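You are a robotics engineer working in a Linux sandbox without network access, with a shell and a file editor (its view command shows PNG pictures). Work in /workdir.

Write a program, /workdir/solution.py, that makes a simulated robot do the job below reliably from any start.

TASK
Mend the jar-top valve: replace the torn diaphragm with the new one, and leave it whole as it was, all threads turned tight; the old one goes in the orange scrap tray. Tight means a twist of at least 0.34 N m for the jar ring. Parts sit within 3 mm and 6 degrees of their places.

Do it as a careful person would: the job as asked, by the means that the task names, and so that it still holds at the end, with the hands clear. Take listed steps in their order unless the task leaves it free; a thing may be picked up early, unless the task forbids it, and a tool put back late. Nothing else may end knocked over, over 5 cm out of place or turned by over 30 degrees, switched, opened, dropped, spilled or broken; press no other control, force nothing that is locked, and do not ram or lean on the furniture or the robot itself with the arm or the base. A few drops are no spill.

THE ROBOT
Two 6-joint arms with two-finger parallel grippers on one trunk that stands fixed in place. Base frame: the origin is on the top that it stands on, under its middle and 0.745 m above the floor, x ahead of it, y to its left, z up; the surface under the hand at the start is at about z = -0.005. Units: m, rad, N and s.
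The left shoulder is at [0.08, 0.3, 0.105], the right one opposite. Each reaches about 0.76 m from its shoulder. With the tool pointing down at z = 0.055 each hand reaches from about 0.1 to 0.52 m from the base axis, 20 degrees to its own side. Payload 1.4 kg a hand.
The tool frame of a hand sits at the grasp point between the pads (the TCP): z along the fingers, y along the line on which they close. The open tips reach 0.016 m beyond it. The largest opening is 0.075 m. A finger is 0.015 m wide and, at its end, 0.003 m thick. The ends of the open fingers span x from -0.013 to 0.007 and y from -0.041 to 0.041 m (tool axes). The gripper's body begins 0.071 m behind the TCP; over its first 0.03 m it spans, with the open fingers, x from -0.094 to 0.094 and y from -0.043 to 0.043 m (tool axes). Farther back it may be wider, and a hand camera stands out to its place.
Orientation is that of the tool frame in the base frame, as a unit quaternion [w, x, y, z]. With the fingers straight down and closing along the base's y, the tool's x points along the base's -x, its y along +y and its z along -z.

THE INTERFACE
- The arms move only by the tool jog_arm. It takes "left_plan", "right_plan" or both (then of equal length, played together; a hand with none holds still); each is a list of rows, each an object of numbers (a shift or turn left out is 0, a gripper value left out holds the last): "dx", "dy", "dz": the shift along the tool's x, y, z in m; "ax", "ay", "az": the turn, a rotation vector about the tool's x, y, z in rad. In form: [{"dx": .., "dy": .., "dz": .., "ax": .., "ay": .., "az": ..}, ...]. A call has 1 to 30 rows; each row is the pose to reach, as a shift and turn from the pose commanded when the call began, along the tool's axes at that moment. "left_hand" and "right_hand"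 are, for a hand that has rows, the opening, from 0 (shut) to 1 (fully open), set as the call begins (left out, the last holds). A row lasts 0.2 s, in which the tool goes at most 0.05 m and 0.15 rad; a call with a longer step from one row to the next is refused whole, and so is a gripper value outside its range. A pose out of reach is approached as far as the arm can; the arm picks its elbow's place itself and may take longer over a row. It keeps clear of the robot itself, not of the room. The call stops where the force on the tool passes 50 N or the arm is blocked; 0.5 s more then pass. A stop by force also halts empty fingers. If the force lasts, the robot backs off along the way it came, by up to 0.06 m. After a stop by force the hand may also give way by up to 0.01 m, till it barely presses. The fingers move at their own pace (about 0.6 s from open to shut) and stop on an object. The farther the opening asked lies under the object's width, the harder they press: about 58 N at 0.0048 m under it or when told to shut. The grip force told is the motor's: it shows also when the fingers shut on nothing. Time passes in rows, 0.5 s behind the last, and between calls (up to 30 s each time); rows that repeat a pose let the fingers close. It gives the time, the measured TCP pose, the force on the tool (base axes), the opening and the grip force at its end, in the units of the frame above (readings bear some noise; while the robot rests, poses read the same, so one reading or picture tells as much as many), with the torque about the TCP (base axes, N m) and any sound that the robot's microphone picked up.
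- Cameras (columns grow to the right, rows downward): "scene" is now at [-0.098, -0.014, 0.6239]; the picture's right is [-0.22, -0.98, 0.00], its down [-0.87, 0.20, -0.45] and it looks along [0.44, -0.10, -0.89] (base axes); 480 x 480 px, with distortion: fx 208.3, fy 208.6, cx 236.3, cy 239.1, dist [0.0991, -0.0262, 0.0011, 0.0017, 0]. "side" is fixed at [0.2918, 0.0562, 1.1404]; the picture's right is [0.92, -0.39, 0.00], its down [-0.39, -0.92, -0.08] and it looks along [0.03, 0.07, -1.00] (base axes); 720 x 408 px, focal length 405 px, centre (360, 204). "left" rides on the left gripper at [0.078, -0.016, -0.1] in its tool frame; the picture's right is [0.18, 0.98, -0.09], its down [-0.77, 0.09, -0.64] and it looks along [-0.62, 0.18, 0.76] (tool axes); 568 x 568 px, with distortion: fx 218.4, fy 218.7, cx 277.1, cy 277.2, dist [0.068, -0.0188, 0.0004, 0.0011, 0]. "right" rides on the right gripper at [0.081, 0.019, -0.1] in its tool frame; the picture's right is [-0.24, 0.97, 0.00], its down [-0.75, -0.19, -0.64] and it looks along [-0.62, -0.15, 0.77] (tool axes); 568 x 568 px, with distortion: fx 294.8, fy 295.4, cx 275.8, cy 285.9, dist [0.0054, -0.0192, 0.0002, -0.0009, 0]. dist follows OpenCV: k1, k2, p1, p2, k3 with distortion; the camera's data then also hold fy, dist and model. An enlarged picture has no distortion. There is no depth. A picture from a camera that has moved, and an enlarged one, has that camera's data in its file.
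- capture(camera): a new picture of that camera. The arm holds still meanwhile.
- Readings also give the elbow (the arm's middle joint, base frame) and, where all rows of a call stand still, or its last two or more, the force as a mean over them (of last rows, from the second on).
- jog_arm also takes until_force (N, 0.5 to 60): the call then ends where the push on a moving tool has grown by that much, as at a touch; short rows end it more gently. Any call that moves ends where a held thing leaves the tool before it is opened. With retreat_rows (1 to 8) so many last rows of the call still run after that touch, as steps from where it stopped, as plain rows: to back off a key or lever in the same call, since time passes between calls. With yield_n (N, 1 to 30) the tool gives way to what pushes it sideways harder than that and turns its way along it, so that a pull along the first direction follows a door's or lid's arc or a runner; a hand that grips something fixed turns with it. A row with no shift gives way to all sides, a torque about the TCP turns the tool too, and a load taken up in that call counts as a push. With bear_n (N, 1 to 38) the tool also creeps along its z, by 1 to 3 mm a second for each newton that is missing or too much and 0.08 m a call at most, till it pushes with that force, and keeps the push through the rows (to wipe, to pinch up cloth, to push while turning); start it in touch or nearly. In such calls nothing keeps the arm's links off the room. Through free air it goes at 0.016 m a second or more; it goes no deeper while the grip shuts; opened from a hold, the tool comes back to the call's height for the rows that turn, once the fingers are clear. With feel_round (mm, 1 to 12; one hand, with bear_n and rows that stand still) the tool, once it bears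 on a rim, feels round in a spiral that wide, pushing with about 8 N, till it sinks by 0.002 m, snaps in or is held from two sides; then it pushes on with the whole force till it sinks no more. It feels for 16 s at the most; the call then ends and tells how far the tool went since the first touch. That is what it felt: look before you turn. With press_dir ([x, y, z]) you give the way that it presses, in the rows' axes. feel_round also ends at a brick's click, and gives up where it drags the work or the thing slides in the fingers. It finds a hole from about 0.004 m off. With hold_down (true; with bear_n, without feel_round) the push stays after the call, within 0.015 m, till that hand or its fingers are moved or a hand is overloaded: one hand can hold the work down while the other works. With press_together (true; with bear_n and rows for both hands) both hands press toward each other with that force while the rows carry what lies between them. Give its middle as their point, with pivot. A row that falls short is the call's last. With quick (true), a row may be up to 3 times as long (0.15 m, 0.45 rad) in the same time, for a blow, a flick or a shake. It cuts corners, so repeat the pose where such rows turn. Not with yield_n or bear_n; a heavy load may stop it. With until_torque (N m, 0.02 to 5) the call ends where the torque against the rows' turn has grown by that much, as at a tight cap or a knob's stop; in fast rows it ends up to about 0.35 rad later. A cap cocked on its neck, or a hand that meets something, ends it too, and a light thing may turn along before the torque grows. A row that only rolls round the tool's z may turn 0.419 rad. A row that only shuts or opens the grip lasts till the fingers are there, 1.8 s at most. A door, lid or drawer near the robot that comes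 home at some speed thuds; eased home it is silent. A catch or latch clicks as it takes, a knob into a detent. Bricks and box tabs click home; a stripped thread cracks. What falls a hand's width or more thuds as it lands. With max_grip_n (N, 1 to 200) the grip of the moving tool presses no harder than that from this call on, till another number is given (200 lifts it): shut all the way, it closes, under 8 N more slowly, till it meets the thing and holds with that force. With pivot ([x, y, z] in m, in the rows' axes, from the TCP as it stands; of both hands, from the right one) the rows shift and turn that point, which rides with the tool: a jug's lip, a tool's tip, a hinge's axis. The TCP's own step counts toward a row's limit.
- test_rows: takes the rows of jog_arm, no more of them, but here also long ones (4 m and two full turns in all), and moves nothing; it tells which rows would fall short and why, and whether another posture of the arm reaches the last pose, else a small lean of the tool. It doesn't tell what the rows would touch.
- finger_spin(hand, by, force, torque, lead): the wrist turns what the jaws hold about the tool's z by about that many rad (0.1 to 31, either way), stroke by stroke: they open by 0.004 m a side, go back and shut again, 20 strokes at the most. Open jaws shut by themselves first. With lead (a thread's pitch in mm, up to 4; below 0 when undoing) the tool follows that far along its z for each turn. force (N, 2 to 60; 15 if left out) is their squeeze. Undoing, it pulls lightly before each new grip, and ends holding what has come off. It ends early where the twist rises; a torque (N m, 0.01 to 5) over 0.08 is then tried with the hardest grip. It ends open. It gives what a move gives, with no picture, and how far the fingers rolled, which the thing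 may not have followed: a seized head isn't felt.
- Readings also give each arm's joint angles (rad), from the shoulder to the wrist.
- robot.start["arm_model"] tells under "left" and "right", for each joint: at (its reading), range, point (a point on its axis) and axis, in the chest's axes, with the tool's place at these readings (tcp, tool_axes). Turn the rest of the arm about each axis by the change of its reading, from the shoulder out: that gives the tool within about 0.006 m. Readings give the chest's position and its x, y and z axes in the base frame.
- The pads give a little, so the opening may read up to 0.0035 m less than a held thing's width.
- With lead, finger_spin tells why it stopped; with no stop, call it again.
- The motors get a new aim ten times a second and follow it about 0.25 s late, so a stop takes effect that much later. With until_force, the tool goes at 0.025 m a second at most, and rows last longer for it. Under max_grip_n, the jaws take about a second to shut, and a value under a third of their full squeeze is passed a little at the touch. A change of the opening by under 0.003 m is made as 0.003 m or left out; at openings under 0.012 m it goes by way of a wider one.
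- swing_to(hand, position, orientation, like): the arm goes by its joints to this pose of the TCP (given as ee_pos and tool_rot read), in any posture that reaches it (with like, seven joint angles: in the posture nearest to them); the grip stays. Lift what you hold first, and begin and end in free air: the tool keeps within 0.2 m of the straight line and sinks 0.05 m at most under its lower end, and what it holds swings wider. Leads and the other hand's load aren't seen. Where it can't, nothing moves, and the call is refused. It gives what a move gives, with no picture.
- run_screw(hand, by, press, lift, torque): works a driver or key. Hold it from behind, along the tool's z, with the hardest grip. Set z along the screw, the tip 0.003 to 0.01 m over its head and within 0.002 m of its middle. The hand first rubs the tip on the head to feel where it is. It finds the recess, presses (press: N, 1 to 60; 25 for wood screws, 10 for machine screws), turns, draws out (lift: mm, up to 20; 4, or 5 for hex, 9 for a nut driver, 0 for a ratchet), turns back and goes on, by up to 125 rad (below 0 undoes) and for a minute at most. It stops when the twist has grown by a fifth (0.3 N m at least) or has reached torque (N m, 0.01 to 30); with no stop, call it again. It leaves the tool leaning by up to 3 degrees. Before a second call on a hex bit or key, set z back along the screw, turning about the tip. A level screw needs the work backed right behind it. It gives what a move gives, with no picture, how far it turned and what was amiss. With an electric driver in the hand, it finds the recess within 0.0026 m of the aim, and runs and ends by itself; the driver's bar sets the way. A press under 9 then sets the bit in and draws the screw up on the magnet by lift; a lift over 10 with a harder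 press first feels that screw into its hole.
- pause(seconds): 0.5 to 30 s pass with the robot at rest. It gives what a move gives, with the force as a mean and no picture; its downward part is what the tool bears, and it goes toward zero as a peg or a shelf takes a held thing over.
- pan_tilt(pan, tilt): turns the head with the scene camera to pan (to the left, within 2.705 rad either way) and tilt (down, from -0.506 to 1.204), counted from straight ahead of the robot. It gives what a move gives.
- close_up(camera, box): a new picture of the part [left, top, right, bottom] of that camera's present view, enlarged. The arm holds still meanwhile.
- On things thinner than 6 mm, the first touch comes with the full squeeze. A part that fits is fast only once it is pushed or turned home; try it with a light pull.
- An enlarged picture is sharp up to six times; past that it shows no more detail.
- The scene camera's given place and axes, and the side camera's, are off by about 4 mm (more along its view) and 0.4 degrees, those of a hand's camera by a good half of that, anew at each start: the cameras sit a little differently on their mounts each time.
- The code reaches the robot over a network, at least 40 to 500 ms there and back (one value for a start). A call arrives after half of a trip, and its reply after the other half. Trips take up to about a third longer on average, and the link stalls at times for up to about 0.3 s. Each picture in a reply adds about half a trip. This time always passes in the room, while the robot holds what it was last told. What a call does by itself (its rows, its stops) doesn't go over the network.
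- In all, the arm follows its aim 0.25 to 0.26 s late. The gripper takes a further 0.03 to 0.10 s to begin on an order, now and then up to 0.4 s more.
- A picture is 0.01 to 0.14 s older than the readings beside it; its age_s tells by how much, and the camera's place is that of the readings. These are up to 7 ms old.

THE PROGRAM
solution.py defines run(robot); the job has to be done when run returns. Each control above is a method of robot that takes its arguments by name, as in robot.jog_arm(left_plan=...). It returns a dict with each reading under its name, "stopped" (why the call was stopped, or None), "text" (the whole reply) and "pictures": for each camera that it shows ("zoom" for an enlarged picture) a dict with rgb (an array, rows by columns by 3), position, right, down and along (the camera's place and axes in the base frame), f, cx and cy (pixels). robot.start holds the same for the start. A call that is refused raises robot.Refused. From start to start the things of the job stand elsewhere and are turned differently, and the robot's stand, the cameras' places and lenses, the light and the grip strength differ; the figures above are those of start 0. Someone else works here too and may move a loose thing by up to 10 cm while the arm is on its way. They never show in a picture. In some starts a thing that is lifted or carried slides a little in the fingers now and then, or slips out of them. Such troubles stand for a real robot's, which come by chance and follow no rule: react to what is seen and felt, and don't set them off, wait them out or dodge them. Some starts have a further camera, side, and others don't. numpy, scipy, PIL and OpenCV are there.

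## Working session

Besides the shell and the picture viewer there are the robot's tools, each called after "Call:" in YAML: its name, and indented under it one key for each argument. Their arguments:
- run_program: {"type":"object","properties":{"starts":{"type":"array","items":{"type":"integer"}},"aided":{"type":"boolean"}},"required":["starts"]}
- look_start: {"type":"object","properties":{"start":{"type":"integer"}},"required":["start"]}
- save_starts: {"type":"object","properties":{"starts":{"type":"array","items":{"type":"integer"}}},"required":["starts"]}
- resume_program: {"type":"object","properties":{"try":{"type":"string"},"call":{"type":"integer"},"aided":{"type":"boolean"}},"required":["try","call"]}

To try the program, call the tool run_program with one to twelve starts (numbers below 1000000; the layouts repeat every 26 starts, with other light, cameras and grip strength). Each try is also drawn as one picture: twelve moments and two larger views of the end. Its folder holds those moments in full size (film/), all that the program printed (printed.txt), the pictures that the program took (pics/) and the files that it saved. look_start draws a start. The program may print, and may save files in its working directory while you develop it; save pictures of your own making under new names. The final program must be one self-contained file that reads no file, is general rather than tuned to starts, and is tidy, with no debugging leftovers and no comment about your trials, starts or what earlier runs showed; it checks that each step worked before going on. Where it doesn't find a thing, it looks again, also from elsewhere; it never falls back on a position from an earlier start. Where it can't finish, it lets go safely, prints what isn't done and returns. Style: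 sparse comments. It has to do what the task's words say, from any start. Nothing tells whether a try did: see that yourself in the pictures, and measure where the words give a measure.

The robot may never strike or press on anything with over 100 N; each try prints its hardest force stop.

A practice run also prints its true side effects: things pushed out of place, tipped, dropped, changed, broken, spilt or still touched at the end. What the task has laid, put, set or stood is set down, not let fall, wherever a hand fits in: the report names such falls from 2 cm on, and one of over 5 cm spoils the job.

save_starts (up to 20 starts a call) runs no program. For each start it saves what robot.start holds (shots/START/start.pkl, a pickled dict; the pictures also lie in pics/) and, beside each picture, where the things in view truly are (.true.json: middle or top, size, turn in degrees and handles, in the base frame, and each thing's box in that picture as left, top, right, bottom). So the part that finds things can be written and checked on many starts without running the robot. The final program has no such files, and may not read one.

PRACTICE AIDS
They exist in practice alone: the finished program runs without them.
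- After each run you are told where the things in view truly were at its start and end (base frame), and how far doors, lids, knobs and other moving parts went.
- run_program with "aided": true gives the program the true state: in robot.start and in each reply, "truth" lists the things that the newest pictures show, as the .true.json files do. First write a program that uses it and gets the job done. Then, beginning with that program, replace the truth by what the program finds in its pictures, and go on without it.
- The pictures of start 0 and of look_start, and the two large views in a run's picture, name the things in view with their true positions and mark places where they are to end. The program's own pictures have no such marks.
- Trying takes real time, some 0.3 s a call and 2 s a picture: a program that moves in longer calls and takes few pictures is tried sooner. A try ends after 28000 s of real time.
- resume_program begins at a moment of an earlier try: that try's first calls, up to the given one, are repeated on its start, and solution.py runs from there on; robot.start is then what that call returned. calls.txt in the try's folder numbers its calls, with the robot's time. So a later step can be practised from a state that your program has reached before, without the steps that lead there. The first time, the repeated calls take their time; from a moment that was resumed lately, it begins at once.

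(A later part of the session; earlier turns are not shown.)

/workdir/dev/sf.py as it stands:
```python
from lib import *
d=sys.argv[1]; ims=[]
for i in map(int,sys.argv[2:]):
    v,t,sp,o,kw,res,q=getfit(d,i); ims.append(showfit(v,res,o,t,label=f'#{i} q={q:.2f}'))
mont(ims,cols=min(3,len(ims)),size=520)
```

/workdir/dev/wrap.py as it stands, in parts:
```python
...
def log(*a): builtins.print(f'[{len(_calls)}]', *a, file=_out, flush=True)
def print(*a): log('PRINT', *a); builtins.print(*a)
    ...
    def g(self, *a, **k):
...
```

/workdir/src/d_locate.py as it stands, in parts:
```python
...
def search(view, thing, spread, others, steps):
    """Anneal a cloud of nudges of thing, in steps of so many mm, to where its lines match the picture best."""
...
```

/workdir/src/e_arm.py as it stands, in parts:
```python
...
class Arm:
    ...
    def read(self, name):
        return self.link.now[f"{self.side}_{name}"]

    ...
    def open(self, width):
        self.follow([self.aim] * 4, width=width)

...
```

```bash
cd /workdir && awk '/^\[2[0-9][0-9]\]/||/^\[3[0-9][0-9]\]/' runs/020_start9/out.txt | cut -c1-220 | grep -v "see_valve" | head -230
```

```text
[200]   fit#69 see_load dia q=0.61 d [0.3 0.2 0.1] dt 0.8 rel [-243.6  -18.4   15.9] low [  26.8 -244.3    4.4] lean 1.0 ERR [-0.6 -4.4  3.9] tilt 1
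[200]   fit#70 see_load dia q=0.61 d [0.3 0.2 0.1] dt 0.9 rel [-243.6  -18.4   15.9] low [  26.8 -244.3    4.4] lean 1.0 ERR [-0.6 -4.4  3.9] tilt 1
[201] < follow l at [ 68.2 128.3  40.4] h -56 lean 1 err [ 0.7  0.8 -1.3] [ 0.6  0.1 -0.1] F [-0.1  1.1 -3.2] Mz 0.03 w 12.2 
[201] > insert new diaphragm
[202] < follow l at [312.5 143.4  89.4] h -26 lean 2 err [ 0.4 -2.3 -5.5] [ 0.3 -0.1 -0.1] F [ 5.  -3.1  1.6] Mz -0.03 w 12.2 
[203] < follow l at [312.4 144.2  85.8] h -26 lean 2 err [ 0.3 -1.5 -5. ] [ 0.3  0.1 -0. ] F [ 1.4 -1.3  0.4] Mz 0.04 w 12.2 
[204] < follow l at [311.2 146.1  87.6] h -26 lean 2 err [-1.   0.4 -3.3] [ 0.6  0.4 -0.1] F [-0.1 -0.8 -1.1] Mz 0.0 w 12.2 
[205] < follow l at [312.7 146.1  90. ] h -26 lean 2 err [ 0.5  0.3 -0.9] [ 0.1  0.  -0. ] F [ 3.2 -2.7 -0.1] Mz 0.04 w 12.2 
[207]   fit#72 see_load dia q=0.61 d [-0.  0.  0.] dt 0.3 rel [ 0.1 -0.5 79.9] low [ 0.3  0.1 68.8] lean 0.5 ERR [ 0.1 -0.5 -0.1] tilt 1
[207]   fit#73 see_load dia q=0.61 d [-0. -0.  0.] dt 0.3 rel [ 0.1 -0.5 79.9] low [ 0.3  0.1 68.8] lean 0.6 ERR [ 0.1 -0.5 -0.1] tilt 1
[208] < follow l at [314.8 145.8  82. ] h -25 lean 1 err [ 2.2 -0.8  1.7] [ 0.  -0.5  0.1] F [ 1.8 -0.4  2. ] Mz -0.01 w 12.2 
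[209] < follow l at [312.1 147.3  78.8] h -25 lean 1 err [-0.4  0.7 -1.4] [-0.2  0.3  0.1] F [ 1.5 -1.   0. ] Mz 0.05 w 12.2 
[210] < follow l at [312.1 147.4  78.9] h -26 lean 1 err [-0.5  0.8 -1.3] [-0.1 -0.1 -0.1] F [ 1.3 -1.2 -0.3] Mz 0.0 w 12.2 
[211] < follow l at [312.2 147.4  79.9] h -26 lean 1 err [-0.4  0.8 -0.3] [-0.1  0.1 -0. ] F [-0.4  0.4  0.5] Mz 0.05 w 12.2 
[212] < follow l at [313.1 146.1  81.4] h -26 lean 1 err [ 0.5 -0.5  1.2] [-0.3 -0.2 -0. ] F [-1.1  1.3 -0.8] Mz 0.01 w 12.2 
[214]   fit#75 see_load dia q=0.60 d [-0.   0.   0.1] dt 0.1 rel [ 1.7  0.7 71.6] low [-0.8  1.7 60.6] lean 0.3 ERR [ 0.7 -0.3 -0.4] tilt 0
[214]   fit#76 see_load dia q=0.60 d [-0.  -0.   0.1] dt 0.1 rel [ 1.7  0.7 71.6] low [-0.8  1.7 60.5] lean 0.2 ERR [ 0.7 -0.3 -0.4] tilt 0
[215] < follow l at [312.6 144.8  81.4] h -26 lean 1 err [ 1.1 -0.5  1.5] [-0.2 -0.2 -0.1] F [-0.9  1.   0.2] Mz -0.04 w 12.2 
[216] < follow l at [312.4 144.7  80.7] h -26 lean 1 err [ 0.9 -0.6  0.8] [-0.2 -0.2 -0. ] F [0.2 0.  0.3] Mz -0.02 w 12.2 
[217] < follow l at [310.2 145.7  79.2] h -26 lean 2 err [-1.2  0.4 -0.6] [ 0.2  0.2 -0.1] F [ 0.4  0.2 -0.7] Mz -0.04 w 12.2 
[218] < follow l at [310.9 145.2  79.2] h -25 lean 2 err [-0.6 -0.1 -0.6] [0.2 0.2 0.2] F [-1.9  1.   0. ] Mz 0.0 w 12.2 
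[219] < follow l at [311.2 144.9  79.2] h -25 lean 2 err [-0.2 -0.4 -0.6] [ 0.3 -0.1  0.2] F [ 0.5 -0.6 -0.3] Mz -0.03 w 12.2 
[221]   fit#78 see_load dia q=0.60 d [-0.  0.  0.] dt 0.1 rel [-0.5 -0.5 69.2] low [ 0.3 -0.4 58.1] lean 0.4 ERR [ 0.5 -0.5 -0.8] tilt 0
[221]   fit#79 see_load dia q=0.60 d [-0.  0.  0.] dt 0.1 rel [-0.5 -0.5 69.2] low [ 0.3 -0.4 58.1] lean 0.4 ERR [ 0.5 -0.5 -0.8] tilt 0
[222] < follow l at [311.2 144.9  79.1] h -25 lean 2 err [-0.5 -0.4 -1. ] [0.3 0.  0.2] F [0.1 0.2 0. ] Mz -0.01 w 12.2 
[223] < follow l at [311.4 145.3  79.6] h -25 lean 1 err [-0.4 -0.  -0.6] [-0.   0.1  0.2] F [-0.7  0.2 -1.1] Mz -0.01 w 12.2 
[224] < follow l at [311.6 145.5  79.2] h -26 lean 2 err [-0.1  0.2 -0.9] [ 0.2  0.  -0.1] F [-0.1  0.1 -0.7] Mz 0.01 w 12.2 
[226]   fit#81 see_load dia q=0.60 d [-0.  0.  0.] dt 0.0 rel [-0.4 -0.5 69.6] low [ 0.3 -0.3 58.5] lean 0.3 ERR [ 0.6 -0.5 -0.4] tilt 0
[226]   fit#82 see_load dia q=0.60 d [-0.  0.  0.] dt 0.0 rel [-0.4 -0.5 69.6] low [ 0.3 -0.3 58.5] lean 0.3 ERR [ 0.6 -0.5 -0.4] tilt 0
[227] < follow l at [312.1 145.3  79. ] h -26 lean 2 err [ 0.1 -0.6 -0.7] [ 0.2 -0.1 -0.1] F [ 0.8  0.2 -0.2] Mz -0.02 w 12.2 
[228] < follow l at [312.5 145.7  79.9] h -26 lean 1 err [ 0.5 -0.2  0.1] [-0.2  0.1 -0.1] F [ 0.2 -0.9 -0.5] Mz 0.01 w 12.2 
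[229] < follow l at [312.4 145.6  79.8] h -26 lean 1 err [ 0.4 -0.3 -0. ] [-0.2  0.1 -0.1] F [-0.5  0.1  0. ] Mz 0.06 w 12.2 
[230] < follow l at [312.5 146.1  79.7] h -26 lean 1 err [ 0.5  0.2 -0.1] [-0.1 -0.2 -0. ] F [-2.7  1.5 -2.1] Mz -0.05 w 12.2 
[231] < follow l at [312.4 145.9  79.7] h -25 lean 1 err [ 0.4  0.  -0.1] [-0.1 -0.2  0.1] F [ 2.1 -1.2 -0.1] Mz 0.03 w 12.2 
[233]   fit#84 see_load dia q=0.60 d [ 0. -0. -0.] dt 0.1 rel [ 0.1 -0.7 69.9] low [ 0.6  0.1 58.8] lean 0.2 ERR [ 0.1 -0.7 -0.1] tilt 0
[233]   fit#85 see_load dia q=0.60 d [ 0. -0. -0.] dt 0.1 rel [ 0.1 -0.8 69.9] low [ 0.6  0.1 58.8] lean 0.3 ERR [ 0.1 -0.8 -0.1] tilt 0
[234] < follow l at [311.3 145.2  67.9] h -26 lean 1 err [-1.  -1.4  3.3] [-0.2 -0.5 -0. ] F [ 0.8 -0.9  1.8] Mz -0.05 w 12.2 
[236]   fit#87 see_load dia q=0.47 d [ 0.2 -0.  -0.2] dt 0.1 rel [-0.3  0.1 58. ] low [-0.2 -0.2 46.8] lean 0.5 ERR [ 0.7  0.1 -1. ] tilt 0
[236]   fit#88 see_load dia q=0.48 d [ 0.2 -0.  -0.2] dt 0.2 rel [-0.3  0.1 58. ] low [-0.2 -0.2 46.8] lean 0.5 ERR [ 0.7  0.1 -1. ] tilt 0
[237] < follow l at [311.3 146.5  68.1] h -26 lean 1 err [-1.  -0.   0.5] [-0.1 -0.3 -0. ] F [-2.   1.5 -1.1] Mz 0.02 w 12.2 
[238] < follow l at [311.8 146.1  68.8] h -25 lean 1 err [-0.5 -0.4  1.2] [-0.1 -0.4  0.1] F [ 0.   1.1 -0.7] Mz -0.01 w 26.2 
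[239] < follow l at [312.1 147.1  97.1] h -26 lean 2 err [-0.3  0.5 -0.6] [ 0.2  0.2 -0. ] F [-0.7  0.8 -1.4] Mz 0.0 w 26.2 
[241]   fit#90 see_part dia q=0.64 d [-0.1  2.2 -0.4] dt 0.1 rel [-0.4  0.1 58.4] low [-0.3 -0.4 47.2] lean 0.2 ERR [ 0.6  0.1 -0.6] tilt 0
[241]   fit#91 see_part dia q=0.65 d [-0.1  2.2 -0.4] dt 0.1 rel [-0.4  0.1 58.4] low [-0.3 -0.4 47.2] lean 0.2 ERR [ 0.6  0.1 -0.6] tilt 0
[241] > bring spring into the valve
[241] < plan left h -12 lean 0 into the valve (np.float64(0.0),) 
[241] > use left
[241] > pick spring into the valve
[241] < plan left h -12 lean 0 into the valve (np.float64(0.0),) 
[242] < follow l at [395.1 104.5  46.5] h -12 lean 1 err [-0.1 -0.7  2.3] [-0.1 -0.6  0. ] F [ 0.1 -0.4  1.2] Mz 0.0 w 31.2 
[243]   fit#92 see_part spring q=0.75 d [0.6 0.7 0.1] dt 0.6 rel [ 83.6 -41.5   8. ] low [39.  85.3 -1.8] lean 1.0 ERR [-0.4 -1.5 -2. ] tilt 0
[243]   fit#93 see_part spring q=0.73 d [0.7 0.7 0.1] dt 0.4 rel [ 83.7 -41.6   8.1] low [39.  85.5 -1.8] lean 0.2 ERR [-0.3 -1.6 -1.9] tilt 0
[244] < follow l at [395.5 105.1  36.8] h -12 lean 1 err [-0.4 -0.8  2.6] [ 0.  -0.6  0.1] F [ 0.2 -0.5  0.8] Mz 0.0 w 31.2 
[245] < follow l at [394.6 107.3  33.1] h -12 lean 1 err [-1.3  1.4 -1. ] [-0.1  0.2  0.1] F [-2.7  0.5 -0.4] Mz 0.03 w 31.2 
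[246] < follow l at [396.5 106.   33.3] h -12 lean 0 err [ 0.6  0.  -0.9] [-0.1  0.1  0.1] F [ 1.2 -1.  -0.6] Mz -0.01 w 31.2 
[247] < follow l at [396.1 105.8  15.9] h -12 lean 1 err [ 0.2 -0.1  1.7] [-0.2 -0.1  0.1] F [ 0.  -0.5  1. ] Mz 0.03 w 31.2 
[248]   fit#94 see_part spring q=0.67 d [-0.9 -1.  -0.1] dt 0.9 rel [ 82.8 -42.5   7.9] low [39.9 84.6 -1.9] lean 1.1 ERR [-1.2 -2.5 -2.1] tilt 0
[248]   fit#95 see_part spring q=0.67 d [-0.8 -1.1  0.2] dt 0.8 rel [ 82.9 -42.6   8.2] low [40.  84.6 -1.6] lean 1.1 ERR [-1.1 -2.6 -1.8] tilt 0
[249] < follow l at [395.4 104.5  14.9] h -12 lean 1 err [ 0.4 -0.4  0.9] [-0.2 -0.   0. ] F [ 1.5 -1.3  0.7] Mz 0.0 w 31.2 
[250] < follow l at [395.  104.7  12.9] h -12 lean 1 err [-0.  -0.2 -1.1] [-0.1  0.2  0. ] F [ 1.7 -0.9 -0.3] Mz -0.03 w 18.2 
[251]   fit#96 see_load spring q=0.57 d [-0.1  0.   0.1] dt 0.7 rel [ 82.7 -42.7   8.1] low [40.2 84.4 -1.8] lean 1.2 ERR [-0.3 -2.7 -1.9] tilt 1
[251]   fit#97 see_load spring q=0.60 d [-0.1  0.   0.2] dt 1.7 rel [ 82.6 -42.7   8.1] low [40.4 84.3 -1.7] lean 1.7 ERR [-0.4 -2.7 -1.9] tilt 1
[252] < follow l at [394.1 105.5  25.5] h -12 lean 1 err [-1.   0.7 -4.6] [0.2 0.6 0. ] F [ 0.7  0.3 -1.1] Mz 0.0 w 18.2 
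[252] > insert spring
[253] < follow l at [313.5 146.9  95.8] h -12 lean 1 err [ 1.3 -0.2 -1.4] [0.1 0.4 0. ] F [ 1.8 -0.1 -0.2] Mz -0.02 w 18.2 
[254] < follow l at [313.5 146.7  92.8] h -12 lean 1 err [ 1.3 -0.5 -0.5] [0.1 0.4 0. ] F [ 1.7 -0.4  0.6] Mz 0.01 w 18.2 
[255] < follow l at [312.7 147.4  91.9] h -12 lean 1 err [ 0.5  0.2 -1.4] [-0.   0.3  0.1] F [1.5 0.1 0.3] Mz 0.01 w 18.2 
[257]   fit#99 see_load spring q=0.60 d [-0.   0.1  0.1] dt 0.4 rel [ 0.7  1.4 87.4] low [-1.6  0.6 78. ] lean 0.1 ERR [ 0.7 -0.6 -0.6] tilt 1
[257]   fit#100 see_load spring q=0.61 d [-0.   0.1  0.2] dt 1.0 rel [ 0.7  1.5 87.4] low [-1.5  0.6 78. ] lean 0.9 ERR [ 0.7 -0.5 -0.6] tilt 1
[258] < follow l at [312.5 146.9  91.9] h -12 lean 1 err [ 0.5  1.1 -1. ] [-0.2  0.1  0.1] F [ 0.6 -0.1  0.7] Mz 0.02 w 18.2 
[259] < follow l at [311.2 145.7  93.3] h -12 lean 1 err [-0.7 -0.   0.4] [ 0.4 -0.1  0. ] F [-0.9  1.  -1.8] Mz -0.05 w 18.2 
[261]   fit#102 see_load spring q=0.59 d [-0.   0.   0.1] dt 0.6 rel [-0.6 -0.1 88.9] low [-0.1 -0.4 79.5] lean 0.3 ERR [ 0.4 -0.1 -1.1] tilt 1
[261]   fit#103 see_load spring q=0.59 d [-0.   0.   0.1] dt 0.7 rel [-0.6 -0.1 88.9] low [-0.1 -0.4 79.5] lean 0.4 ERR [ 0.4 -0.1 -1.1] tilt 1
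[262] < follow l at [311.9 144.5  91.6] h -12 lean 1 err [ 0.2 -1.   3.7] [-0.1 -0.3  0. ] F [ 1.6 -0.2  1.1] Mz -0.03 w 18.2 
[263] < follow l at [311.7 145.7  88.3] h -13 lean 1 err [-0.   0.2  0.5] [ 0.2  0.1 -0.1] F [-0.5  0.5  0.7] Mz 0.08 w 18.2 
[265]   fit#105 see_load spring q=0.58 d [-0. -0. -0.] dt 0.1 rel [-0.7 -1.  84. ] low [ 0.6 -0.6 74.6] lean 0.5 ERR [ 0.3 -1.  -1. ] tilt 0
[265]   fit#106 see_load spring q=0.58 d [-0.  0.  0.] dt 0.1 rel [-0.7 -1.  84.1] low [ 0.6 -0.6 74.6] lean 0.5 ERR [ 0.3 -1.  -0.9] tilt 0
[266] < follow l at [310.8 145.3  69.3] h -13 lean 1 err [-1.5 -1.2  3.3] [-0.1 -0.1 -0.2] F [ 1.1 -0.3  2.7] Mz -0.02 w 18.2 
[268]   fit#108 see_load spring q=0.70 d [-0.1 -0.   0.1] dt 0.7 rel [-1.3 -0.2 65. ] low [ 0.2 -1.3 55.4] lean 0.5 ERR [ 0.7 -0.2 -0. ] tilt 1
[268]   fit#109 see_load spring q=0.70 d [-0.  -0.   0.1] dt 1.0 rel [-1.2 -0.2 65. ] low [ 0.1 -1.3 55.4] lean 0.7 ERR [ 0.8 -0.2 -0. ] tilt 1
[269] < follow l at [311.2 146.   69.4] h -13 lean 1 err [-1.1 -0.6  0.4] [-0.1 -0.1 -0.1] F [ 0.1 -0.4  1.5] Mz 0.04 w 18.2 
[270] < follow l at [311.  145.8  69.4] h -13 lean 1 err [-1.3 -0.7  0.3] [ 0.2 -0.2 -0.2] F [-0.3  1.2  0.1] Mz -0.01 w 31.2 
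[271] < follow l at [311.5 146.4  95. ] h -13 lean 1 err [-0.7 -0.1 -4.1] [ 0.5  0.4 -0.2] F [ 0.7 -0.1 -0.9] Mz 0.02 w 31.2 
[273]   fit#111 see_part spring q=0.64 d [-0.2  0.5 -2. ] dt 1.7 rel [-0.2 -0.4 63.7] low [ 0.2 -0.4 54.1] lean 1.6 ERR [ 1.8 -0.4 -2.3] tilt 0
[273]   fit#112 see_part spring q=0.68 d [0.2 0.3 2.8] dt 31.9 rel [ 0.1 -0.5 68.5] low [ 0.8  5.5 60.5] lean 32.0 ERR [ 2.1 -0.5  2.5] tilt 0
[273] TROUBLE in insert the spring does not sit right
[273] > recover spring
[274] < follow l at [311.4 146.6  96.9] h -13 lean 1 err [-0.8  0.1 -2.1] [ 0.3  0.1 -0.1] F [-0.2 -0.3 -1.1] Mz -0.02 w 42.9 
[275] < follow l at [313.3 146.6 137.1] h -12 lean 1 err [ 1.   0.1 -2. ] [ 0.1 -0.2  0. ] F [-1.2 -0.5 -0.7] Mz 0.03 w 42.9 
[275] < plan left h -17 lean 24 into the valve (np.float64(0.0),) (1.5s)
[275] > use left
[275] > pick spring into the valve
[275] < plan left h -17 lean 24 into the valve (np.float64(0.0),) (1.4s)
[276] < follow l at [307.5 145.2 106.2] h -17 lean 24 err [ 0.2 -0.9 -0.8] [0.3 0.1 0.1] F [1.1 0.2 0. ] Mz 0.03 w 31.2 
[277]   fit#113 see_part spring q=0.47 d [-0.7  0.3 -0.1] dt 1.1 rel [-0.5 -0.3 68.4] low [ 0.4  4.7 60.3] lean 31.5 ERR [ 1.5 -0.3  2.4] tilt 0
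[277]   fit#114 see_part spring q=0.74 d [-3.9  0.3 -0.2] dt 33.3 rel [-3.8 -0.3 68.4] low [ 0.1 -4.  58.8] lean 1.5 ERR [-1.8 -0.3  2.4] tilt 0
[277] < plan left h -33 lean 0 into the valve (np.float64(0.0),) 
[278] < follow l at [308.1 146.8 104.3] h -33 lean 0 err [-0.   0.6 -0.2] [ 0.4 -0.1 -0. ] F [ 0.6 -0.4 -0.5] Mz 0.0 w 31.2 
[279]   fit#115 see_part spring q=0.60 d [ 1.6  1.6 -0.1] dt 0.2 rel [-2.1  1.4 68.3] low [-1.6 -2.4 58.7] lean 1.7 ERR [-0.1  1.4  2.3] tilt 0
[279]   fit#116 see_part spring q=0.59 d [ 1.5  1.7 -0. ] dt 2.1 rel [-2.3  1.4 68.3] low [-1.8 -2.9 58.8] lean 3.5 ERR [-0.3  1.4  2.3] tilt 0
[280] < follow l at [309.4 146.4  94.9] h -33 lean 0 err [-0.4 -1.4  0.5] [ 0.2 -0.2 -0. ] F [-0.1  0.2  1.1] Mz 0.01 w 31.2 
[281] < follow l at [309.5 147.8  94.1] h -33 lean 0 err [-0.4  0.  -0.3] [ 0.2 -0.1 -0. ] F [ 0.7 -0.7  1.2] Mz 0.02 w 31.2 
[282] < follow l at [309.6 148.6  74.3] h -33 lean 0 err [-0.2  0.8  0.1] [ 0.2 -0.2 -0. ] F [-0.5 -0.4  0.7] Mz 0.01 w 31.2 
[284]   fit#118 see_part spring q=0.53 d [-0.4 -0.4 -0.2] dt 0.4 rel [-3.2  0.8 68. ] low [-0.9 -3.4 58.4] lean 1.9 ERR [-1.2  0.8  2. ] tilt 0
[284]   fit#119 see_part spring q=0.54 d [-0.8 -0.7 -0.3] dt 3.8 rel [-3.6  0.5 67.8] low [-1.2 -3.5 58.3] lean 4.3 ERR [-1.6  0.5  1.8] tilt 0
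[285] < follow l at [309.8 148.4  74.2] h -33 lean 0 err [0.4 1.1 0.2] [ 0.2 -0.2 -0. ] F [0.2 0.5 1.3] Mz 0.02 w 31.2 
[286] < follow l at [308.6 148.   73.3] h -33 lean 0 err [-0.8  0.6 -0.7] [ 0.3  0.  -0.2] F [ 2.1 -0.5  0.2] Mz -0.03 w 31.2 
[287] < follow l at [308.5 147.6  72.8] h -33 lean 0 err [-1.   0.2 -1.2] [-0.1  0.5 -0.1] F [-1.3 -0.3  0.5] Mz 0.02 w 31.2 
[288] < follow l at [310.1 147.6  72.8] h -32 lean 0 err [ 0.6  0.3 -1.2] [-0.   0.1  0.1] F [-4.9  2.7 -2.4] Mz 0.05 w 31.2 
[289] < follow l at [310.  147.1  73.5] h -32 lean 0 err [ 0.5 -0.2 -0.5] [-0.   0.1  0.1] F [-1.4 -0.4 -0.8] Mz -0.01 w 31.2 
[290] < follow l at [310.1 147.1  73.6] h -33 lean 0 err [ 0.7 -0.2 -0.4] [-0.1 -0.  -0.1] F [-1.7  1.   1. ] Mz 0.0 w 18.2 
[291]   fit#120 see_load spring q=0.58 d [ 0.   0.1 -0. ] dt 0.1 rel [-3.1  1.  67.9] low [-1.1 -3.3 58.4] lean 1.8 ERR [-2.1  1.   1.9] tilt 0
[291]   fit#121 see_load spring q=0.59 d [-0.   0.1 -0. ] dt 0.5 rel [-3.1  1.  67.9] low [-1.  -3.4 58.4] lean 2.0 ERR [-2.1  1.   1.9] tilt 0
[292] < follow l at [310.9 147.2  92.6] h -33 lean 0 err [ 1.4 -0.2 -2. ] [ 0.1  0.3 -0.1] F [-0.3 -0.7 -1.2] Mz -0.01 w 18.2 
[292] > insert spring
[293] < follow l at [313.6 146.1  97.9] h -33 lean 2 err [ 0.8 -0.1 -0.3] [ 0.   0.3 -0. ] F [-0.7  0.8 -1.8] Mz 0.04 w 18.2 
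[294] < follow l at [314.1 145.9  94.9] h -33 lean 2 err [ 1.3 -0.3  0.7] [-0.   0.2 -0.1] F [ 1.3 -1.7  1.9] Mz -0.01 w 18.2 
[295] < follow l at [312.9 145.8  94.3] h -33 lean 2 err [ 0.1 -0.4  0.1] [-0.   0.2 -0.1] F [ 0.9 -0.8  1.6] Mz -0.04 w 18.2 
[297]   fit#123 see_load spring q=0.41 d [ 0.1  0.  -0. ] dt 0.7 rel [ 0.5 -0.  88.6] low [-0.1  0.6 79.2] lean 0.6 ERR [-1.5  1.   2.6] tilt 2
[297]   fit#124 see_load spring q=0.49 d [ 0.3 -0.2 -0.4] dt 3.3 rel [ 0.6 -0.3 88.3] low [ 0.7  0.8 78.8] lean 3.3 ERR [-1.4  0.7  2.3] tilt 2
[298] < follow l at [311.9 145.9  90.6] h -33 lean 2 err [-0.6  0.7  1.1] [-0.3 -0.2 -0.1] F [-4.8  3.1 -1.7] Mz -0.01 w 18.2 
[299] < follow l at [312.8 145.   89.7] h -33 lean 3 err [ 0.4 -0.2  0.2] [-0.1 -0.2 -0.2] F [-1.   0.9 -0.5] Mz 0.0 w 18.2 
[301]   fit#126 see_load spring q=0.47 d [-0.1 -0.1 -0.3] dt 0.6 rel [ 0.3 -0.1 83. ] low [-0.   0.3 73.6] lean 0.3 ERR [-1.7 -0.1  2. ] tilt 2
[301]   fit#127 see_load spring q=0.49 d [-0.1 -0.2 -0.1] dt 1.2 rel [ 0.3 -0.2 83.3] low [ 0.   0.2 73.8] lean 0.9 ERR [-1.7 -0.2  2.3] tilt 2
[302] < follow l at [315.1 142.9  78.8] h -33 lean 3 err [ 2.7 -2.2 10.3] [-0.7 -1.5  0.1] F [0.5 0.2 6.8] Mz 0.01 w 18.2 
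[304]   fit#129 see_load spring q=0.29 d [ 0.1 -0.2 -0.5] dt 0.1 rel [ 3.2 -2.5 72.2] low [ 2.4  3.6 62.7] lean 1.8 ERR [ 0.2 -0.5  0.2] tilt 32
[304]   fit#130 see_load spring q=0.65 d [-0.   0.2  0.5] dt 34.0 rel [ 3.1 -2.1 73.3] low [-1.  -1.3 65.3] lean 32.4 ERR [ 0.1 -0.1  1.3] tilt 32
[305] < follow l at [314.7 142.9  81.2] h -33 lean 3 err [ 2.3 -2.2  0.8] [-0.5 -1.1  0.2] F [-2.6  2.  -0.1] Mz -0.04 w 18.2 
[306] < follow l at [307.4 146.2  92.3] h -32 lean 34 err [ 0.2 -2.  -0.1] [0.1 0.1 0.4] F [-1.  -1.1 -1.2] Mz 0.05 w 18.2 
[307] < follow l at [308.  148.6  91.2] h -32 lean 34 err [ 0.7  0.3 -1.2] [ 0.1  0.1 -0.1] F [ 2.2 -3.5  1.3] Mz 0.08 w 18.2 
[309]   fit#132 see_load spring q=0.42 d [-0.   0.1 -0.1] dt 1.3 rel [ 0.4 -0.4 86.5] low [ 0.6  0.7 77.1] lean 1.3 ERR [-0.6  0.6  0.5] tilt 2
[309]   fit#133 see_load spring q=0.45 d [-0.1 -0.2  0.2] dt 2.8 rel [ 0.4 -0.8 86.8] low [ 0.9  0.9 77.4] lean 2.8 ERR [-0.6  0.2  0.8] tilt 2
[310] < follow l at [307.8 149.7  88.4] h -33 lean 33 err [0.2 0.2 0.2] [ 0.  -0.3 -0.3] F [ 2.5 -0.9  1.7] Mz -0.02 w 18.2 
[312]   fit#135 see_load spring q=0.41 d [-0.  -0.  -0.1] dt 0.5 rel [ 0.6  0.7 84. ] low [-0.7  0.8 74.5] lean 0.8 ERR [-0.4  0.7  1. ] tilt 1
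[312]   fit#136 see_load spring q=0.43 d [ 0.1  0.2 -0. ] dt 4.6 rel [ 0.7  0.9 84. ] low [-0.2  1.3 74.6] lean 5.0 ERR [-0.3  0.9  1. ] tilt 1
[313] < follow l at [312.6 146.5  78.4] h -33 lean 36 err [ 5.3 -2.6 12.2] [-1.5 -2.5 -0.1] F [-2.2  0.1  5.1] Mz 0.05 w 18.2 
[315]   fit#138 see_load spring q=0.24 d [0.2 0.2 4.1] dt 2.3 rel [ 5.8 -2.9 78.5] low [ 2.6  6.5 69. ] lean 3.1 ERR [0.8 0.1 3.5] tilt 16
[315]   fit#139 see_load spring q=0.38 d [-0.2 -0.1  1. ] dt 15.1 rel [ 5.4 -3.2 75.4] low [ 0.9  5.1 66.1] lean 12.9 ERR [ 0.4 -0.2  0.4] tilt 16
[316] < follow l at [308.2 149.1  79.5] h -33 lean 34 err [0.9 0.  1.3] [-0.7 -1.1 -0.1] F [-2.6  0.1  0. ] Mz 0.01 w 18.2 
[317] < follow l at [306.8 152.3  90.4] h -36 lean 45 err [-0.1  0.7  0. ] [ 0.3  0.  -0. ] F [ 2.  -1.8  1.8] Mz 0.03 w 18.2 
[319]   fit#141 see_load spring q=0.28 d [-0.4 -0.2  0.8] dt 1.6 rel [-0.4  1.  89.4] low [-1.  -0.1 80. ] lean 1.8 ERR [ 0.6 -0.   0.4] tilt 12
[319]   fit#142 see_load spring q=0.40 d [ 0.2  0.3 -0. ] dt 9.5 rel [ 0.1  1.5 88.6] low [ 0.3  0.  79.3] lean 9.2 ERR [ 1.1  0.5 -0.4] tilt 12
[320] < follow l at [305.  152.2  88.8] h -33 lean 41 err [-1.1  2.6 -1.9] [-0.1 -0.2 -0.3] F [-0.9  1.3 -0.5] Mz -0.01 w 18.2 
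[321] < follow l at [306.2 149.5  89.9] h -33 lean 41 err [ 0.1 -0.2 -0.8] [-0.2 -0.2 -0.2] F [-0.3  2.1 -1.4] Mz -0.04 w 18.2 
[323]   fit#144 see_load spring q=0.40 d [-0.  -0.3 -0.1] dt 0.4 rel [ 0.1  0.3 87. ] low [-0.1  0.3 77.5] lean 0.4 ERR [ 1.1 -0.7 -0. ] tilt 12
[323]   fit#145 see_load spring q=0.41 d [-0.1  0.1  0.2] dt 2.3 rel [ 0.1  0.7 87.3] low [-0.4  0.7 77.9] lean 2.7 ERR [ 1.1 -0.3  0.3] tilt 12
[324] < follow l at [306.5 148.2  87.9] h -33 lean 41 err [ 0.7 -1.   1.5] [0.2 0.2 0.1] F [-0.2  0.7  0.8] Mz -0.03 w 18.2 
[325] < follow l at [304.7 149.1  86.1] h -33 lean 41 err [-1.2 -0.2 -0.3] [ 0.1 -0.1  0. ] F [ 2.6 -0.9  1.4] Mz -0.04 w 18.2 
[326] < follow l at [305.7 148.9  85.9] h -33 lean 41 err [-0.1 -0.4 -0.5] [-0.1 -0.   0. ] F [-3.2  3.  -2.9] Mz -0.01 w 18.2 
[328]   fit#147 see_load spring q=0.36 d [0.1 0.4 0.2] dt 0.9 rel [-0.7 -0.3 82.9] low [ 0.5 -0.3 73.4] lean 1.2 ERR [ 0.3 -0.3 -0.1] tilt 12
[328]   fit#148 see_load spring q=0.33 d [0.  0.  0.6] dt 2.6 rel [-0.7 -0.6 83.2] low [ 0.9  0.  73.8] lean 2.8 ERR [ 0.3 -0.6  0.2] tilt 12
[329] < follow l at [309.2 148.3  69.5] h -33 lean 41 err [ 2.9 -0.9  4.5] [-0.8 -0.9  0.3] F [-0.3  0.1  2.3] Mz -0.01 w 18.2 
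[331]   fit#150 see_load spring q=0.20 d [-0.1 -0.2 -2.4] dt 0.9 rel [ 2.7 -1.2 64.7] low [ 1.6  3.3 55.2] lean 2.3 ERR [ 0.7 -0.2 -2.3] tilt 12
[331]   fit#151 see_load spring q=0.35 d [-0.2 -0.3 -1.8] dt 10.1 rel [ 2.7 -1.3 65.3] low [ 3.4  3.2 55.9] lean 11.0 ERR [ 0.7 -0.3 -1.7] tilt 12
[332] < follow l at [307.9 149.6  76.1] h -33 lean 40 err [ 1.6  0.4 -0.9] [-0.2 -0.1  0.2] F [ 0.4 -0.8 -2.9] Mz 0.01 w 18.2 
[333] < follow l at [307.6 148.4  93.3] h -30 lean 36 err [1.5 0.6 0.2] [-0.1 -0.1 -0. ] F [ 1.3 -1.7  1.7] Mz 0.07 w 18.2 
[334] < follow l at [306.8 147.5  93.2] h -30 lean 36 err [ 0.7 -0.3  0.1] [-0.2 -0.1 -0.1] F [ 0.3 -0.3  0.4] Mz 0.03 w 18.2 
[336]   fit#153 see_load spring q=0.21 d [-0.1 -0.1 -0.2] dt 1.7 rel [ 0.  -0.1 87.4] low [ 0.4  0.2 78. ] lean 1.5 ERR [ 0.  -0.1 -1.6] tilt 20
[336]   fit#154 see_load spring q=0.38 d [-0.1  0.1  2.2] dt 11.5 rel [-0.   0.1 89.8] low [-1.8  0.3 80.5] lean 11.0 ERR [-0.   0.1  0.8] tilt 20
[337] < follow l at [305.3 148.   90.6] h -33 lean 41 err [-1.2 -1.4 -0.8] [ 0.1 -0.   0.2] F [ 1.7 -2.5  2.3] Mz 0.03 w 18.2 
[338] < follow l at [306.4 149.8  90.6] h -33 lean 41 err [-0.1  0.4 -0.8] [ 0.1 -0.1  0.1] F [ 1.  -2.7  0. ] Mz 0.06 w 18.2 
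[340]   fit#156 see_load spring q=0.41 d [-0.1 -0.1 -0.3] dt 0.3 rel [-1.  -0.  87.8] low [ 0.2 -0.5 78.4] lean 0.7 ERR [ 0.  -0.  -0.2] tilt 12
[340]   fit#157 see_load spring q=0.41 d [-0.1 -0.  -0.3] dt 0.8 rel [-1.   0.  87.8] low [ 0.2 -0.3 78.4] lean 1.2 ERR [ 0.   0.  -0.2] tilt 12
[341] < follow l at [308.  150.6  86.9] h -33 lean 41 err [1.  0.4 0.7] [-0.   0.1  0. ] F [-0.4 -0.4  0.1] Mz -0.01 w 18.2 
[342] < follow l at [308.  150.6  86.9] h -33 lean 41 err [1.  0.4 0.7] [-0.   0.1  0. ] F [-0.8 -0.8  0.4] Mz 0.01 w 18.2 
[343] < follow l at [307.1 149.5  86.1] h -33 lean 41 err [ 0.1 -0.7 -0.1] [-0.2 -0.  -0.1] F [ 3.3 -0.4  2.4] Mz -0.01 w 18.2 
[344] < follow l at [307.3 150.1  86. ] h -33 lean 41 err [ 0.3 -0.1 -0.2] [-0.2 -0.  -0.1] F [ 1.6 -0.8  0.4] Mz 0.02 w 18.2 
[346]   fit#159 see_load spring q=0.37 d [-0.   0.  -0.1] dt 1.2 rel [ 0.5  0.9 83.3] low [-0.6  1.2 73.9] lean 1.7 ERR [ 0.5 -0.1  0.3] tilt 12
[346]   fit#160 see_load spring q=0.40 d [ 0.   0.1 -0.1] dt 3.2 rel [ 0.6  1.1 83.3] low [-0.4  1.4 73.9] lean 3.6 ERR [0.6 0.1 0.3] tilt 12
[347] < follow l at [306.6 149.4  86.8] h -33 lean 40 err [0.2 0.2 0.5] [ 0.  -0.4 -0.2] F [-0.6  1.1 -1.1] Mz -0.01 w 18.2 
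[349]   fit#162 see_load spring q=0.32 d [-0.1  0.1  2. ] dt 0.7 rel [-0.1  0.9 85.8] low [-0.7  0.4 76.4] lean 1.0 ERR [-0.1 -0.1  1.8] tilt 13
[349]   fit#163 see_load spring q=0.39 d [-0.   0.1  0.5] dt 11.3 rel [-0.1  1.  84.3] low [-1.6 -1.3 75. ] lean 10.6 ERR [-0.1 -0.   0.3] tilt 13
[350] < follow l at [304.  149.3  85.6] h -33 lean 51 err [-0.9  0.3  0.8] [ 0.1  0.  -0.1] F [ 2.  -0.9  1.5] Mz 0.01 w 18.2 
[351] < follow l at [305.  149.4  85.6] h -33 lean 51 err [0.1 0.4 0.8] [ 0.2 -0.1  0.1] F [-0.5  0.4  0.5] Mz 0.01 w 18.2 
[353]   fit#165 see_load spring q=0.35 d [ 0.2  0.1 -0.1] dt 0.5 rel [-0.7  0.5 84.5] low [-0.2 -0.2 75.1] lean 0.5 ERR [0.3 0.5 0.5] tilt 2
[353]   fit#166 see_load spring q=0.34 d [0.3 0.3 0.2] dt 9.5 rel [-0.7  0.7 84.8] low [ 0.9  1.1 75.5] lean 9.8 ERR [0.3 0.7 0.8] tilt 2
[354] < follow l at [308.3 148.4  73. ] h -33 lean 54 err [ 2.9 -1.  10.1] [-0.5 -1.8  0.1] F [-2.9  1.8  4.7] Mz 0.0 w 18.2 
[356]   fit#168 see_load spring q=0.34 d [ 0.  -0.2 -0.1] dt 1.3 rel [ 3.5 -0.5 72.5] low [ 0.9  4.6 62.9] lean 3.6 ERR [ 1.5 -0.5 -0.5] tilt 9
[356]   fit#169 see_load spring q=0.54 d [ 0.2  0.1 -1.1] dt 7.3 rel [ 3.7 -0.3 71.5] low [-0.1  3.4 62. ] lean 5.0 ERR [ 1.7 -0.3 -1.5] tilt 9
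[357] < follow l at [306.3 151.3  74.3] h -33 lean 52 err [ 1.   1.9 -0.5] [ 0.1 -0.5  0.1] F [-1.4 -0.7 -2.2] Mz 0.04 w 18.2 
[357] TROUBLE in insert the spring does not go home
[357] > recover spring
[358] < follow l at [306.  149.8  89.7] h -33 lean 52 err [ 0.7  0.4 -0.8] [0.3 0.  0.1] F [-0.4  1.4 -1.6] Mz 0.02 w 18.2 
[358] > set_down spring [234. 180.  -5.] 
[359] !! jog_arm None None REACH
[359] < follow l at [242.6 177.6  82.1] h -45 lean 48 err [0. 0. 0.] [0. 0. 0.] F [ 0.8 -1.   1.3] Mz 0.0 w 18.2 
[359] TROUBLE in set_down the left arm fell short
[360] < follow l at [242.2 177.7  81.6] h -45 lean 48 err [-0.4  0.1 -0.5] [ 0.2 -0.1 -0.2] F [0.3 0.  0.6] Mz 0.01 w 30.0 
[361] !! jog_arm None None REACH
[361] < follow l at [240.5 176.7  92.7] h -45 lean 48 err [0. 0. 0.] [0. 0. 0.] F [ 0.   0.6 -2. ] Mz 0.0 w 30.0 
[361] > find spring
[362] !! jog_arm None None REACH
[362] < follow l at [241.6 177.5  93.5] h -45 lean 48 err [0. 0. 0.] [0. 0. 0.] F [ 0.4 -0.1 -0.8] Mz 0.03 w 30.0 
[362] TROUBLE in find the left arm fell short
[362] PRINT Stopped: the left arm fell short. Not done: spring into the valve; bonnet into the valve; jar ring into the valve
[363] !! jog_arm None None REACH
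[363] < follow l at [244.3 182.7  94.2] h -44 lean 47 err [0. 0. 0.] [0. 0. 0.] F [-0.4 -0.2 -2. ] Mz -0.02 w 30.0 
[363] PRINT The left hand is not drawn back: the left arm fell short.
[363] END time 466.8 cpu 42
```

```bash
cd /workdir/dev && python3 sf.py ../runs/020_start9 111 112 114 115 118 130 && cat > ins.py <<'E'
import sys,re
for d in sys.argv[1:]:
    L=open(d+'/out.txt').read().split('\n'); cur=None; out=[]
    for i,l in enumerate(L):
        m=re.search(r'> (\w+) (.*)',l)
        if m: cur=m.group(2)[:6] if m.group(1)=='insert' else None; z0=None
        m=re.search(r'follow . at \[(.*?)\].*err \[(.*?)\].*F \[(.*?)\]',l)
        if cur and m:
            p,e,F=[[float(x) for x in g.split()] for g in m.groups()]
            if z0 and z0[2]-p[2]>4 and 'see_valve' in L[i+1] and e[2]>1.9: out.append(f'{cur} d({p[0]-z0[0]:.1f},{p[1]-z0[1]:.1f},{p[2]-z0[2]:.0f}) e{e[2]:.0f}')
            z0=p
    print(d[-7:],' | '.join(out))
E
python3 ins.py ../runs/020_* ../runs/019_*; grep -h "jog_arm\|REACH" ../runs/020_start9/calls.txt | tail -3 | cut -c1-400; python3 - <<'E'
import pickle
c,f=pickle.load(open('/workdir/runs/020_start9/log.pkl','rb'))
for i in (358,360,361): print(c[i][2]['text'][:420].replace('\n',' | '));print()
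E
```

```text
start10 new di d(0.5,-0.6,-12) e3 | spring d(0.7,0.5,-18) e4 | bonnet d(0.1,-0.4,-10) e4 | jar ri d(0.7,-0.2,-12) e2
start11 new di d(0.1,-0.7,-11) e3 | spring d(-0.5,0.1,-17) e4 | bonnet d(-0.7,0.1,-8) e4 | jar ri d(0.7,0.0,-9) e3
_start2 new di d(0.4,0.8,-12) e3 | spring d(0.4,0.3,-19) e4 | bonnet d(-0.2,0.4,-10) e3 | jar ri d(0.4,0.1,-9) e3
_start5 new di d(1.5,-1.0,-13) e3 | spring d(0.0,-0.4,-18) e4 | bonnet d(0.7,-1.1,-4) e10 | bonnet d(0.0,-1.2,-10) e4 | jar ri d(0.6,-0.6,-10) e5
_start6 new di d(-0.7,-0.7,-13) e3 | spring d(-1.0,-0.6,-20) e4 | bonnet d(0.0,-0.1,-10) e4 | jar ri d(0.6,0.2,-13) e3
_start7 new di d(0.3,-0.1,-12) e3 | spring d(-0.1,-1.0,-18) e4 | bonnet d(-0.2,0.2,-8) e4 | jar ri d(0.2,-0.6,-10) e3
_start8 new di d(-0.1,0.2,-12) e2 | spring d(1.3,-0.2,-17) e3 | bonnet d(-0.6,0.0,-7) e3 | jar ri d(-1.1,0.5,-5) e8 | jar ri d(0.8,0.1,-9) e3
_start9 new di d(-1.1,-0.7,-12) e3 | spring d(-0.9,-0.4,-19) e3 | spring d(2.3,-2.1,-11) e10 | spring d(4.8,-3.2,-10) e12 | spring d(3.5,-0.6,-16) e4 | spring d(3.3,-1.0,-13) e10
_start0 
_start2 
_start3 
_start4 
361 464.0 s jog_arm
362 465.4 s jog_arm
363 466.8 s jog_arm
time_s: 461.4 | left_ee_pos: [0.2473, 0.1804, 0.0801] | left_tool_rot: [0.371, 0.36, 0.844, -0.143] | left_force: [0.8, -1.0, 1.3] | left_moment: [-0.02, -0.02, 0.0] | left_grip_width: 0.0182 | left_grasp_force: 11.1 | left_joint angles: [0.442, -0.81, 0.0, 2.658, 0.504, 1.333, -0.264] | left_elbow: [-0.0951, 0.373, 0.2872] | left hand out of reach, approached as far as the arm can: row 9 (row 9: the arm would meet the robot's body; s

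time_s: 464.0 | left_ee_pos: [0.2452, 0.1795, 0.0907] | left_tool_rot: [0.368, 0.364, 0.844, -0.143] | left_force: [0.0, 0.6, -2.0] | left_moment: [0.0, -0.06, 0.0] | left_grip_width: 0.03 | left_grasp_force: 0.1 | left_joint angles: [0.452, -0.812, 0.0, 2.613, 0.555, 1.337, -0.264] | left_elbow: [-0.0939, 0.3749, 0.2871] | left hand out of reach, approached as far as the arm can: row 3 (row 3: the arm would meet the robot's body; sho

time_s: 465.4 | left_ee_pos: [0.2463, 0.1803, 0.0915] | left_tool_rot: [0.369, 0.363, 0.844, -0.142] | left_force: [0.4, -0.1, -0.8] | left_moment: [-0.05, -0.04, 0.03] | left_grip_width: 0.03 | left_grasp_force: 0.0 | left_joint angles: [0.449, -0.81, 0.0, 2.609, 0.555, 1.337, -0.265] | left_elbow: [-0.0939, 0.374, 0.287] | left hand out of reach, approached as far as the arm can: row 4 (row 4: the arm would meet the robot's body; sh
```

View /tmp/a.png

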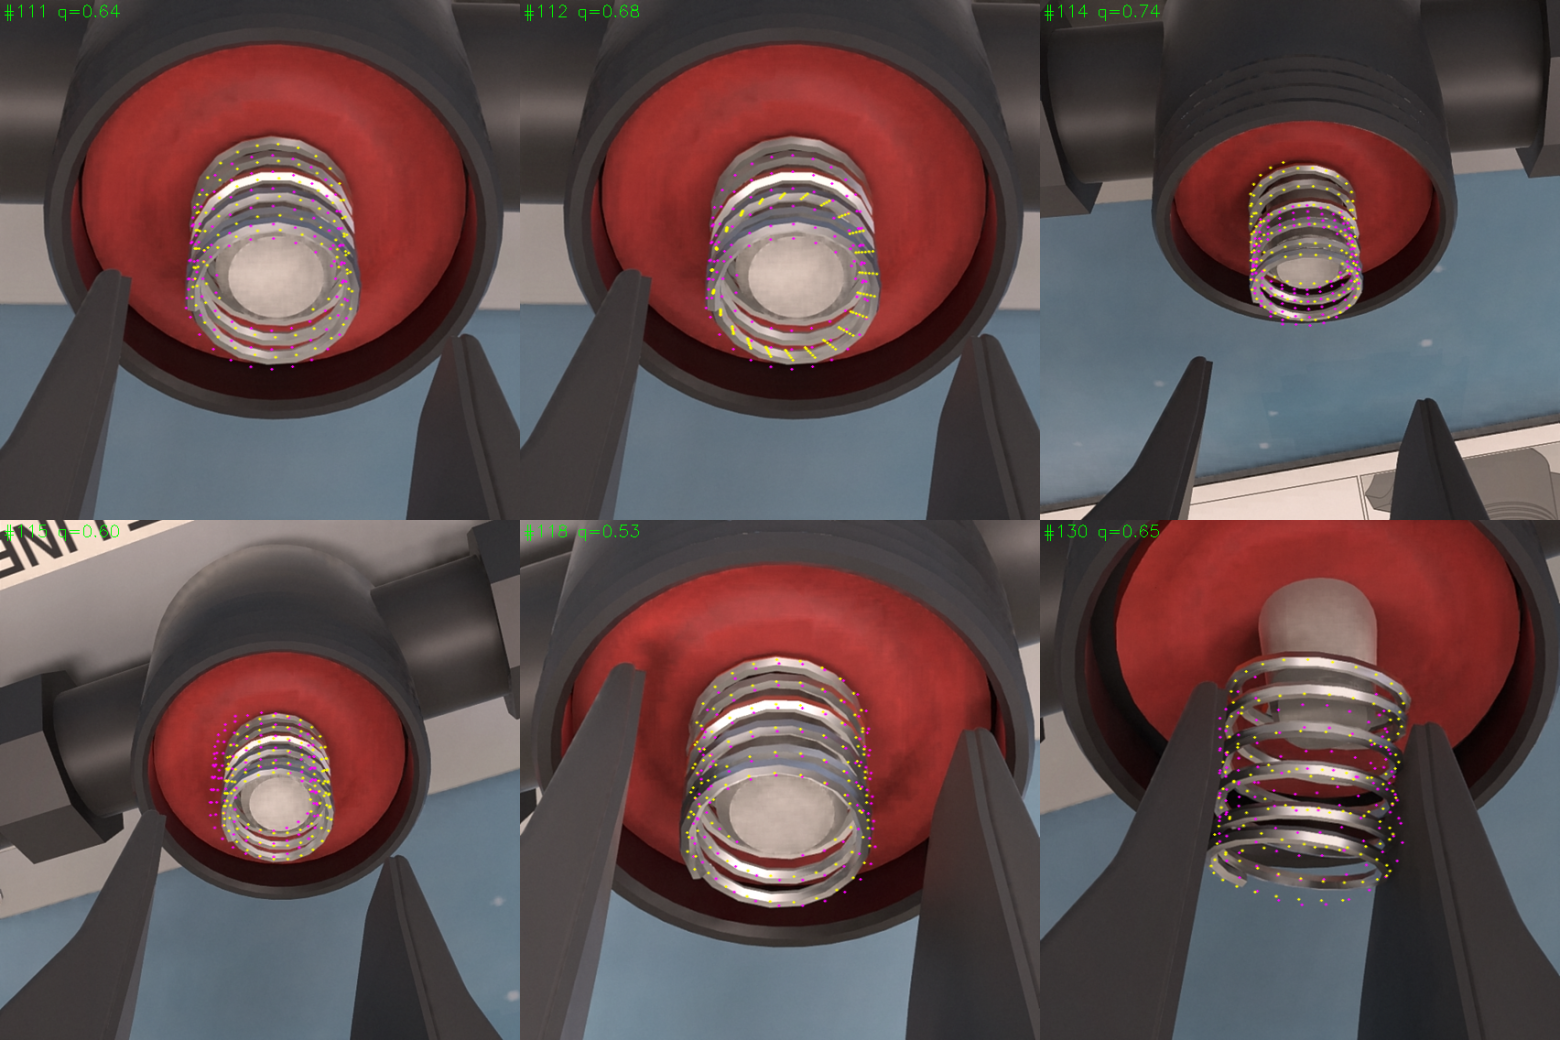

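```bash
cd /workdir/dev && python3 - <<'E'
import pickle,numpy as np
c,f=pickle.load(open('/workdir/runs/020_start9/log.pkl','rb'))
print(c[358][2]['text'][330:])
s=pickle.load(open('/workdir/runs/020_start9/start.pkl','rb'))
for k,v in s['arm_model']['left'].items(): print(k,v)
E
```

```text
ch, approached as far as the arm can: row 9 (row 9: the arm would meet the robot's body; short by 0.01 m and 0.017 rad)
right_ee_pos: [0.2446, -0.3716, 0.1538]
right_tool_rot: [-0.003, 0.182, 0.983, 0.009]
right_force: [1.0, -0.6, 0.0]
right_moment: [0.01, 0.03, -0.03]
right_grip_width: 0.0262
right_grasp_force: 0.1
right_joint angles: [-0.38, -0.101, 0.0, 1.81, 1.443, 1.555, -0.014]
right_elbow: [0.054, -0.298, 0.368]
left joints allow a turn about the tool's z of: [1.92, -2.618]
chest position: [-0.0001, 0.0001, 0.1051]
chest axes: [[1.0, 0.0, 0.0], [0.0, 1.0, 0.0], [0.0, 0.0, 1.0]]
head pan, tilt: [0.002, 1.0]
at [0.00628, 0.44907, 0.0, 1.32313, 1.39783, 1.56696, 0.00541]
range [[-2.58309, 3.01942], [-1.53589, 2.05949], [0.0, 0.0], [0.03491, 3.05433], [-1.53589, 1.53589], [0.03491, 3.10669], [-2.05949, 2.05949]]
point [[0.06, 0.3, -0.0409], [0.08, 0.2999, 0.0], [0.08, 0.2999, 0.0], [0.1946, 0.2991, 0.2379], [0.4467, 0.2976, 0.2476], [0.484, 0.2974, 0.1725], [0.4435, 0.2975, 0.1384]]
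axis [[0.0, 0.0, -1.0], [0.0062, 1.0, 0.0], [0.0, 0.0, 0.0], [0.0062, 1.0, 0.0], [0.0062, 1.0, 0.0], [0.9996, -0.0062, -0.0285], [0.0285, 0.0036, 0.9996]]
slides [False, False, False, False, False, False, False]
tcp [0.3958, 0.297, 0.0087]
tool_axes [[-0.9996, 0.0007, 0.0285], [0.0006, 1.0, -0.0036], [-0.0285, -0.0036, -0.9996]]
```

```bash
cd /workdir && grep -H "!!" runs/*/out.txt | grep -v "torque grew\|REACH" | cut -c1-250 | head -20; ls runs | sed 's/_start.*//' | uniq -c | tr '\n' ' '; grep -h "see_load" runs/02*/out.txt runs/019*/out.txt runs/018*/out.txt| python3 -c "
import sys,re
for l in sys.stdin:
    m=re.search(r' d \[(.*?)\] dt ([\d.]+)',l); d=[abs(float(x)) for x in m.group(1).split()]
    if max(d)>1.8 and 'spring' not in l: print(l.strip()[:170])
" | head -30
```

```text
runs/019_start2/out.txt:[517] !! jog_arm stopped in row 7 (left hand): the held thing left the tool; the commanded pose is now the measured one None 
runs/019_start2/out.txt:[714] !! jog_arm stopped in row 12 (left hand): the held thing left the tool; the commanded pose is now the measured one None 
runs/019_start2/out.txt:[732] !! jog_arm stopped in row 3 (left hand): the held thing left the tool; the commanded pose is now the measured one None 
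runs/019_start2/out.txt:[930] !! jog_arm stopped in row 10 (left hand): the held thing left the tool; the commanded pose is now the measured one None 
      1 003       1 004       1 005       1 006       1 007       1 008      12 009       1 010       1 011       1 012       1 013       1 014       2 015       2 016       2 017       4 018       4 019       8 020 
```

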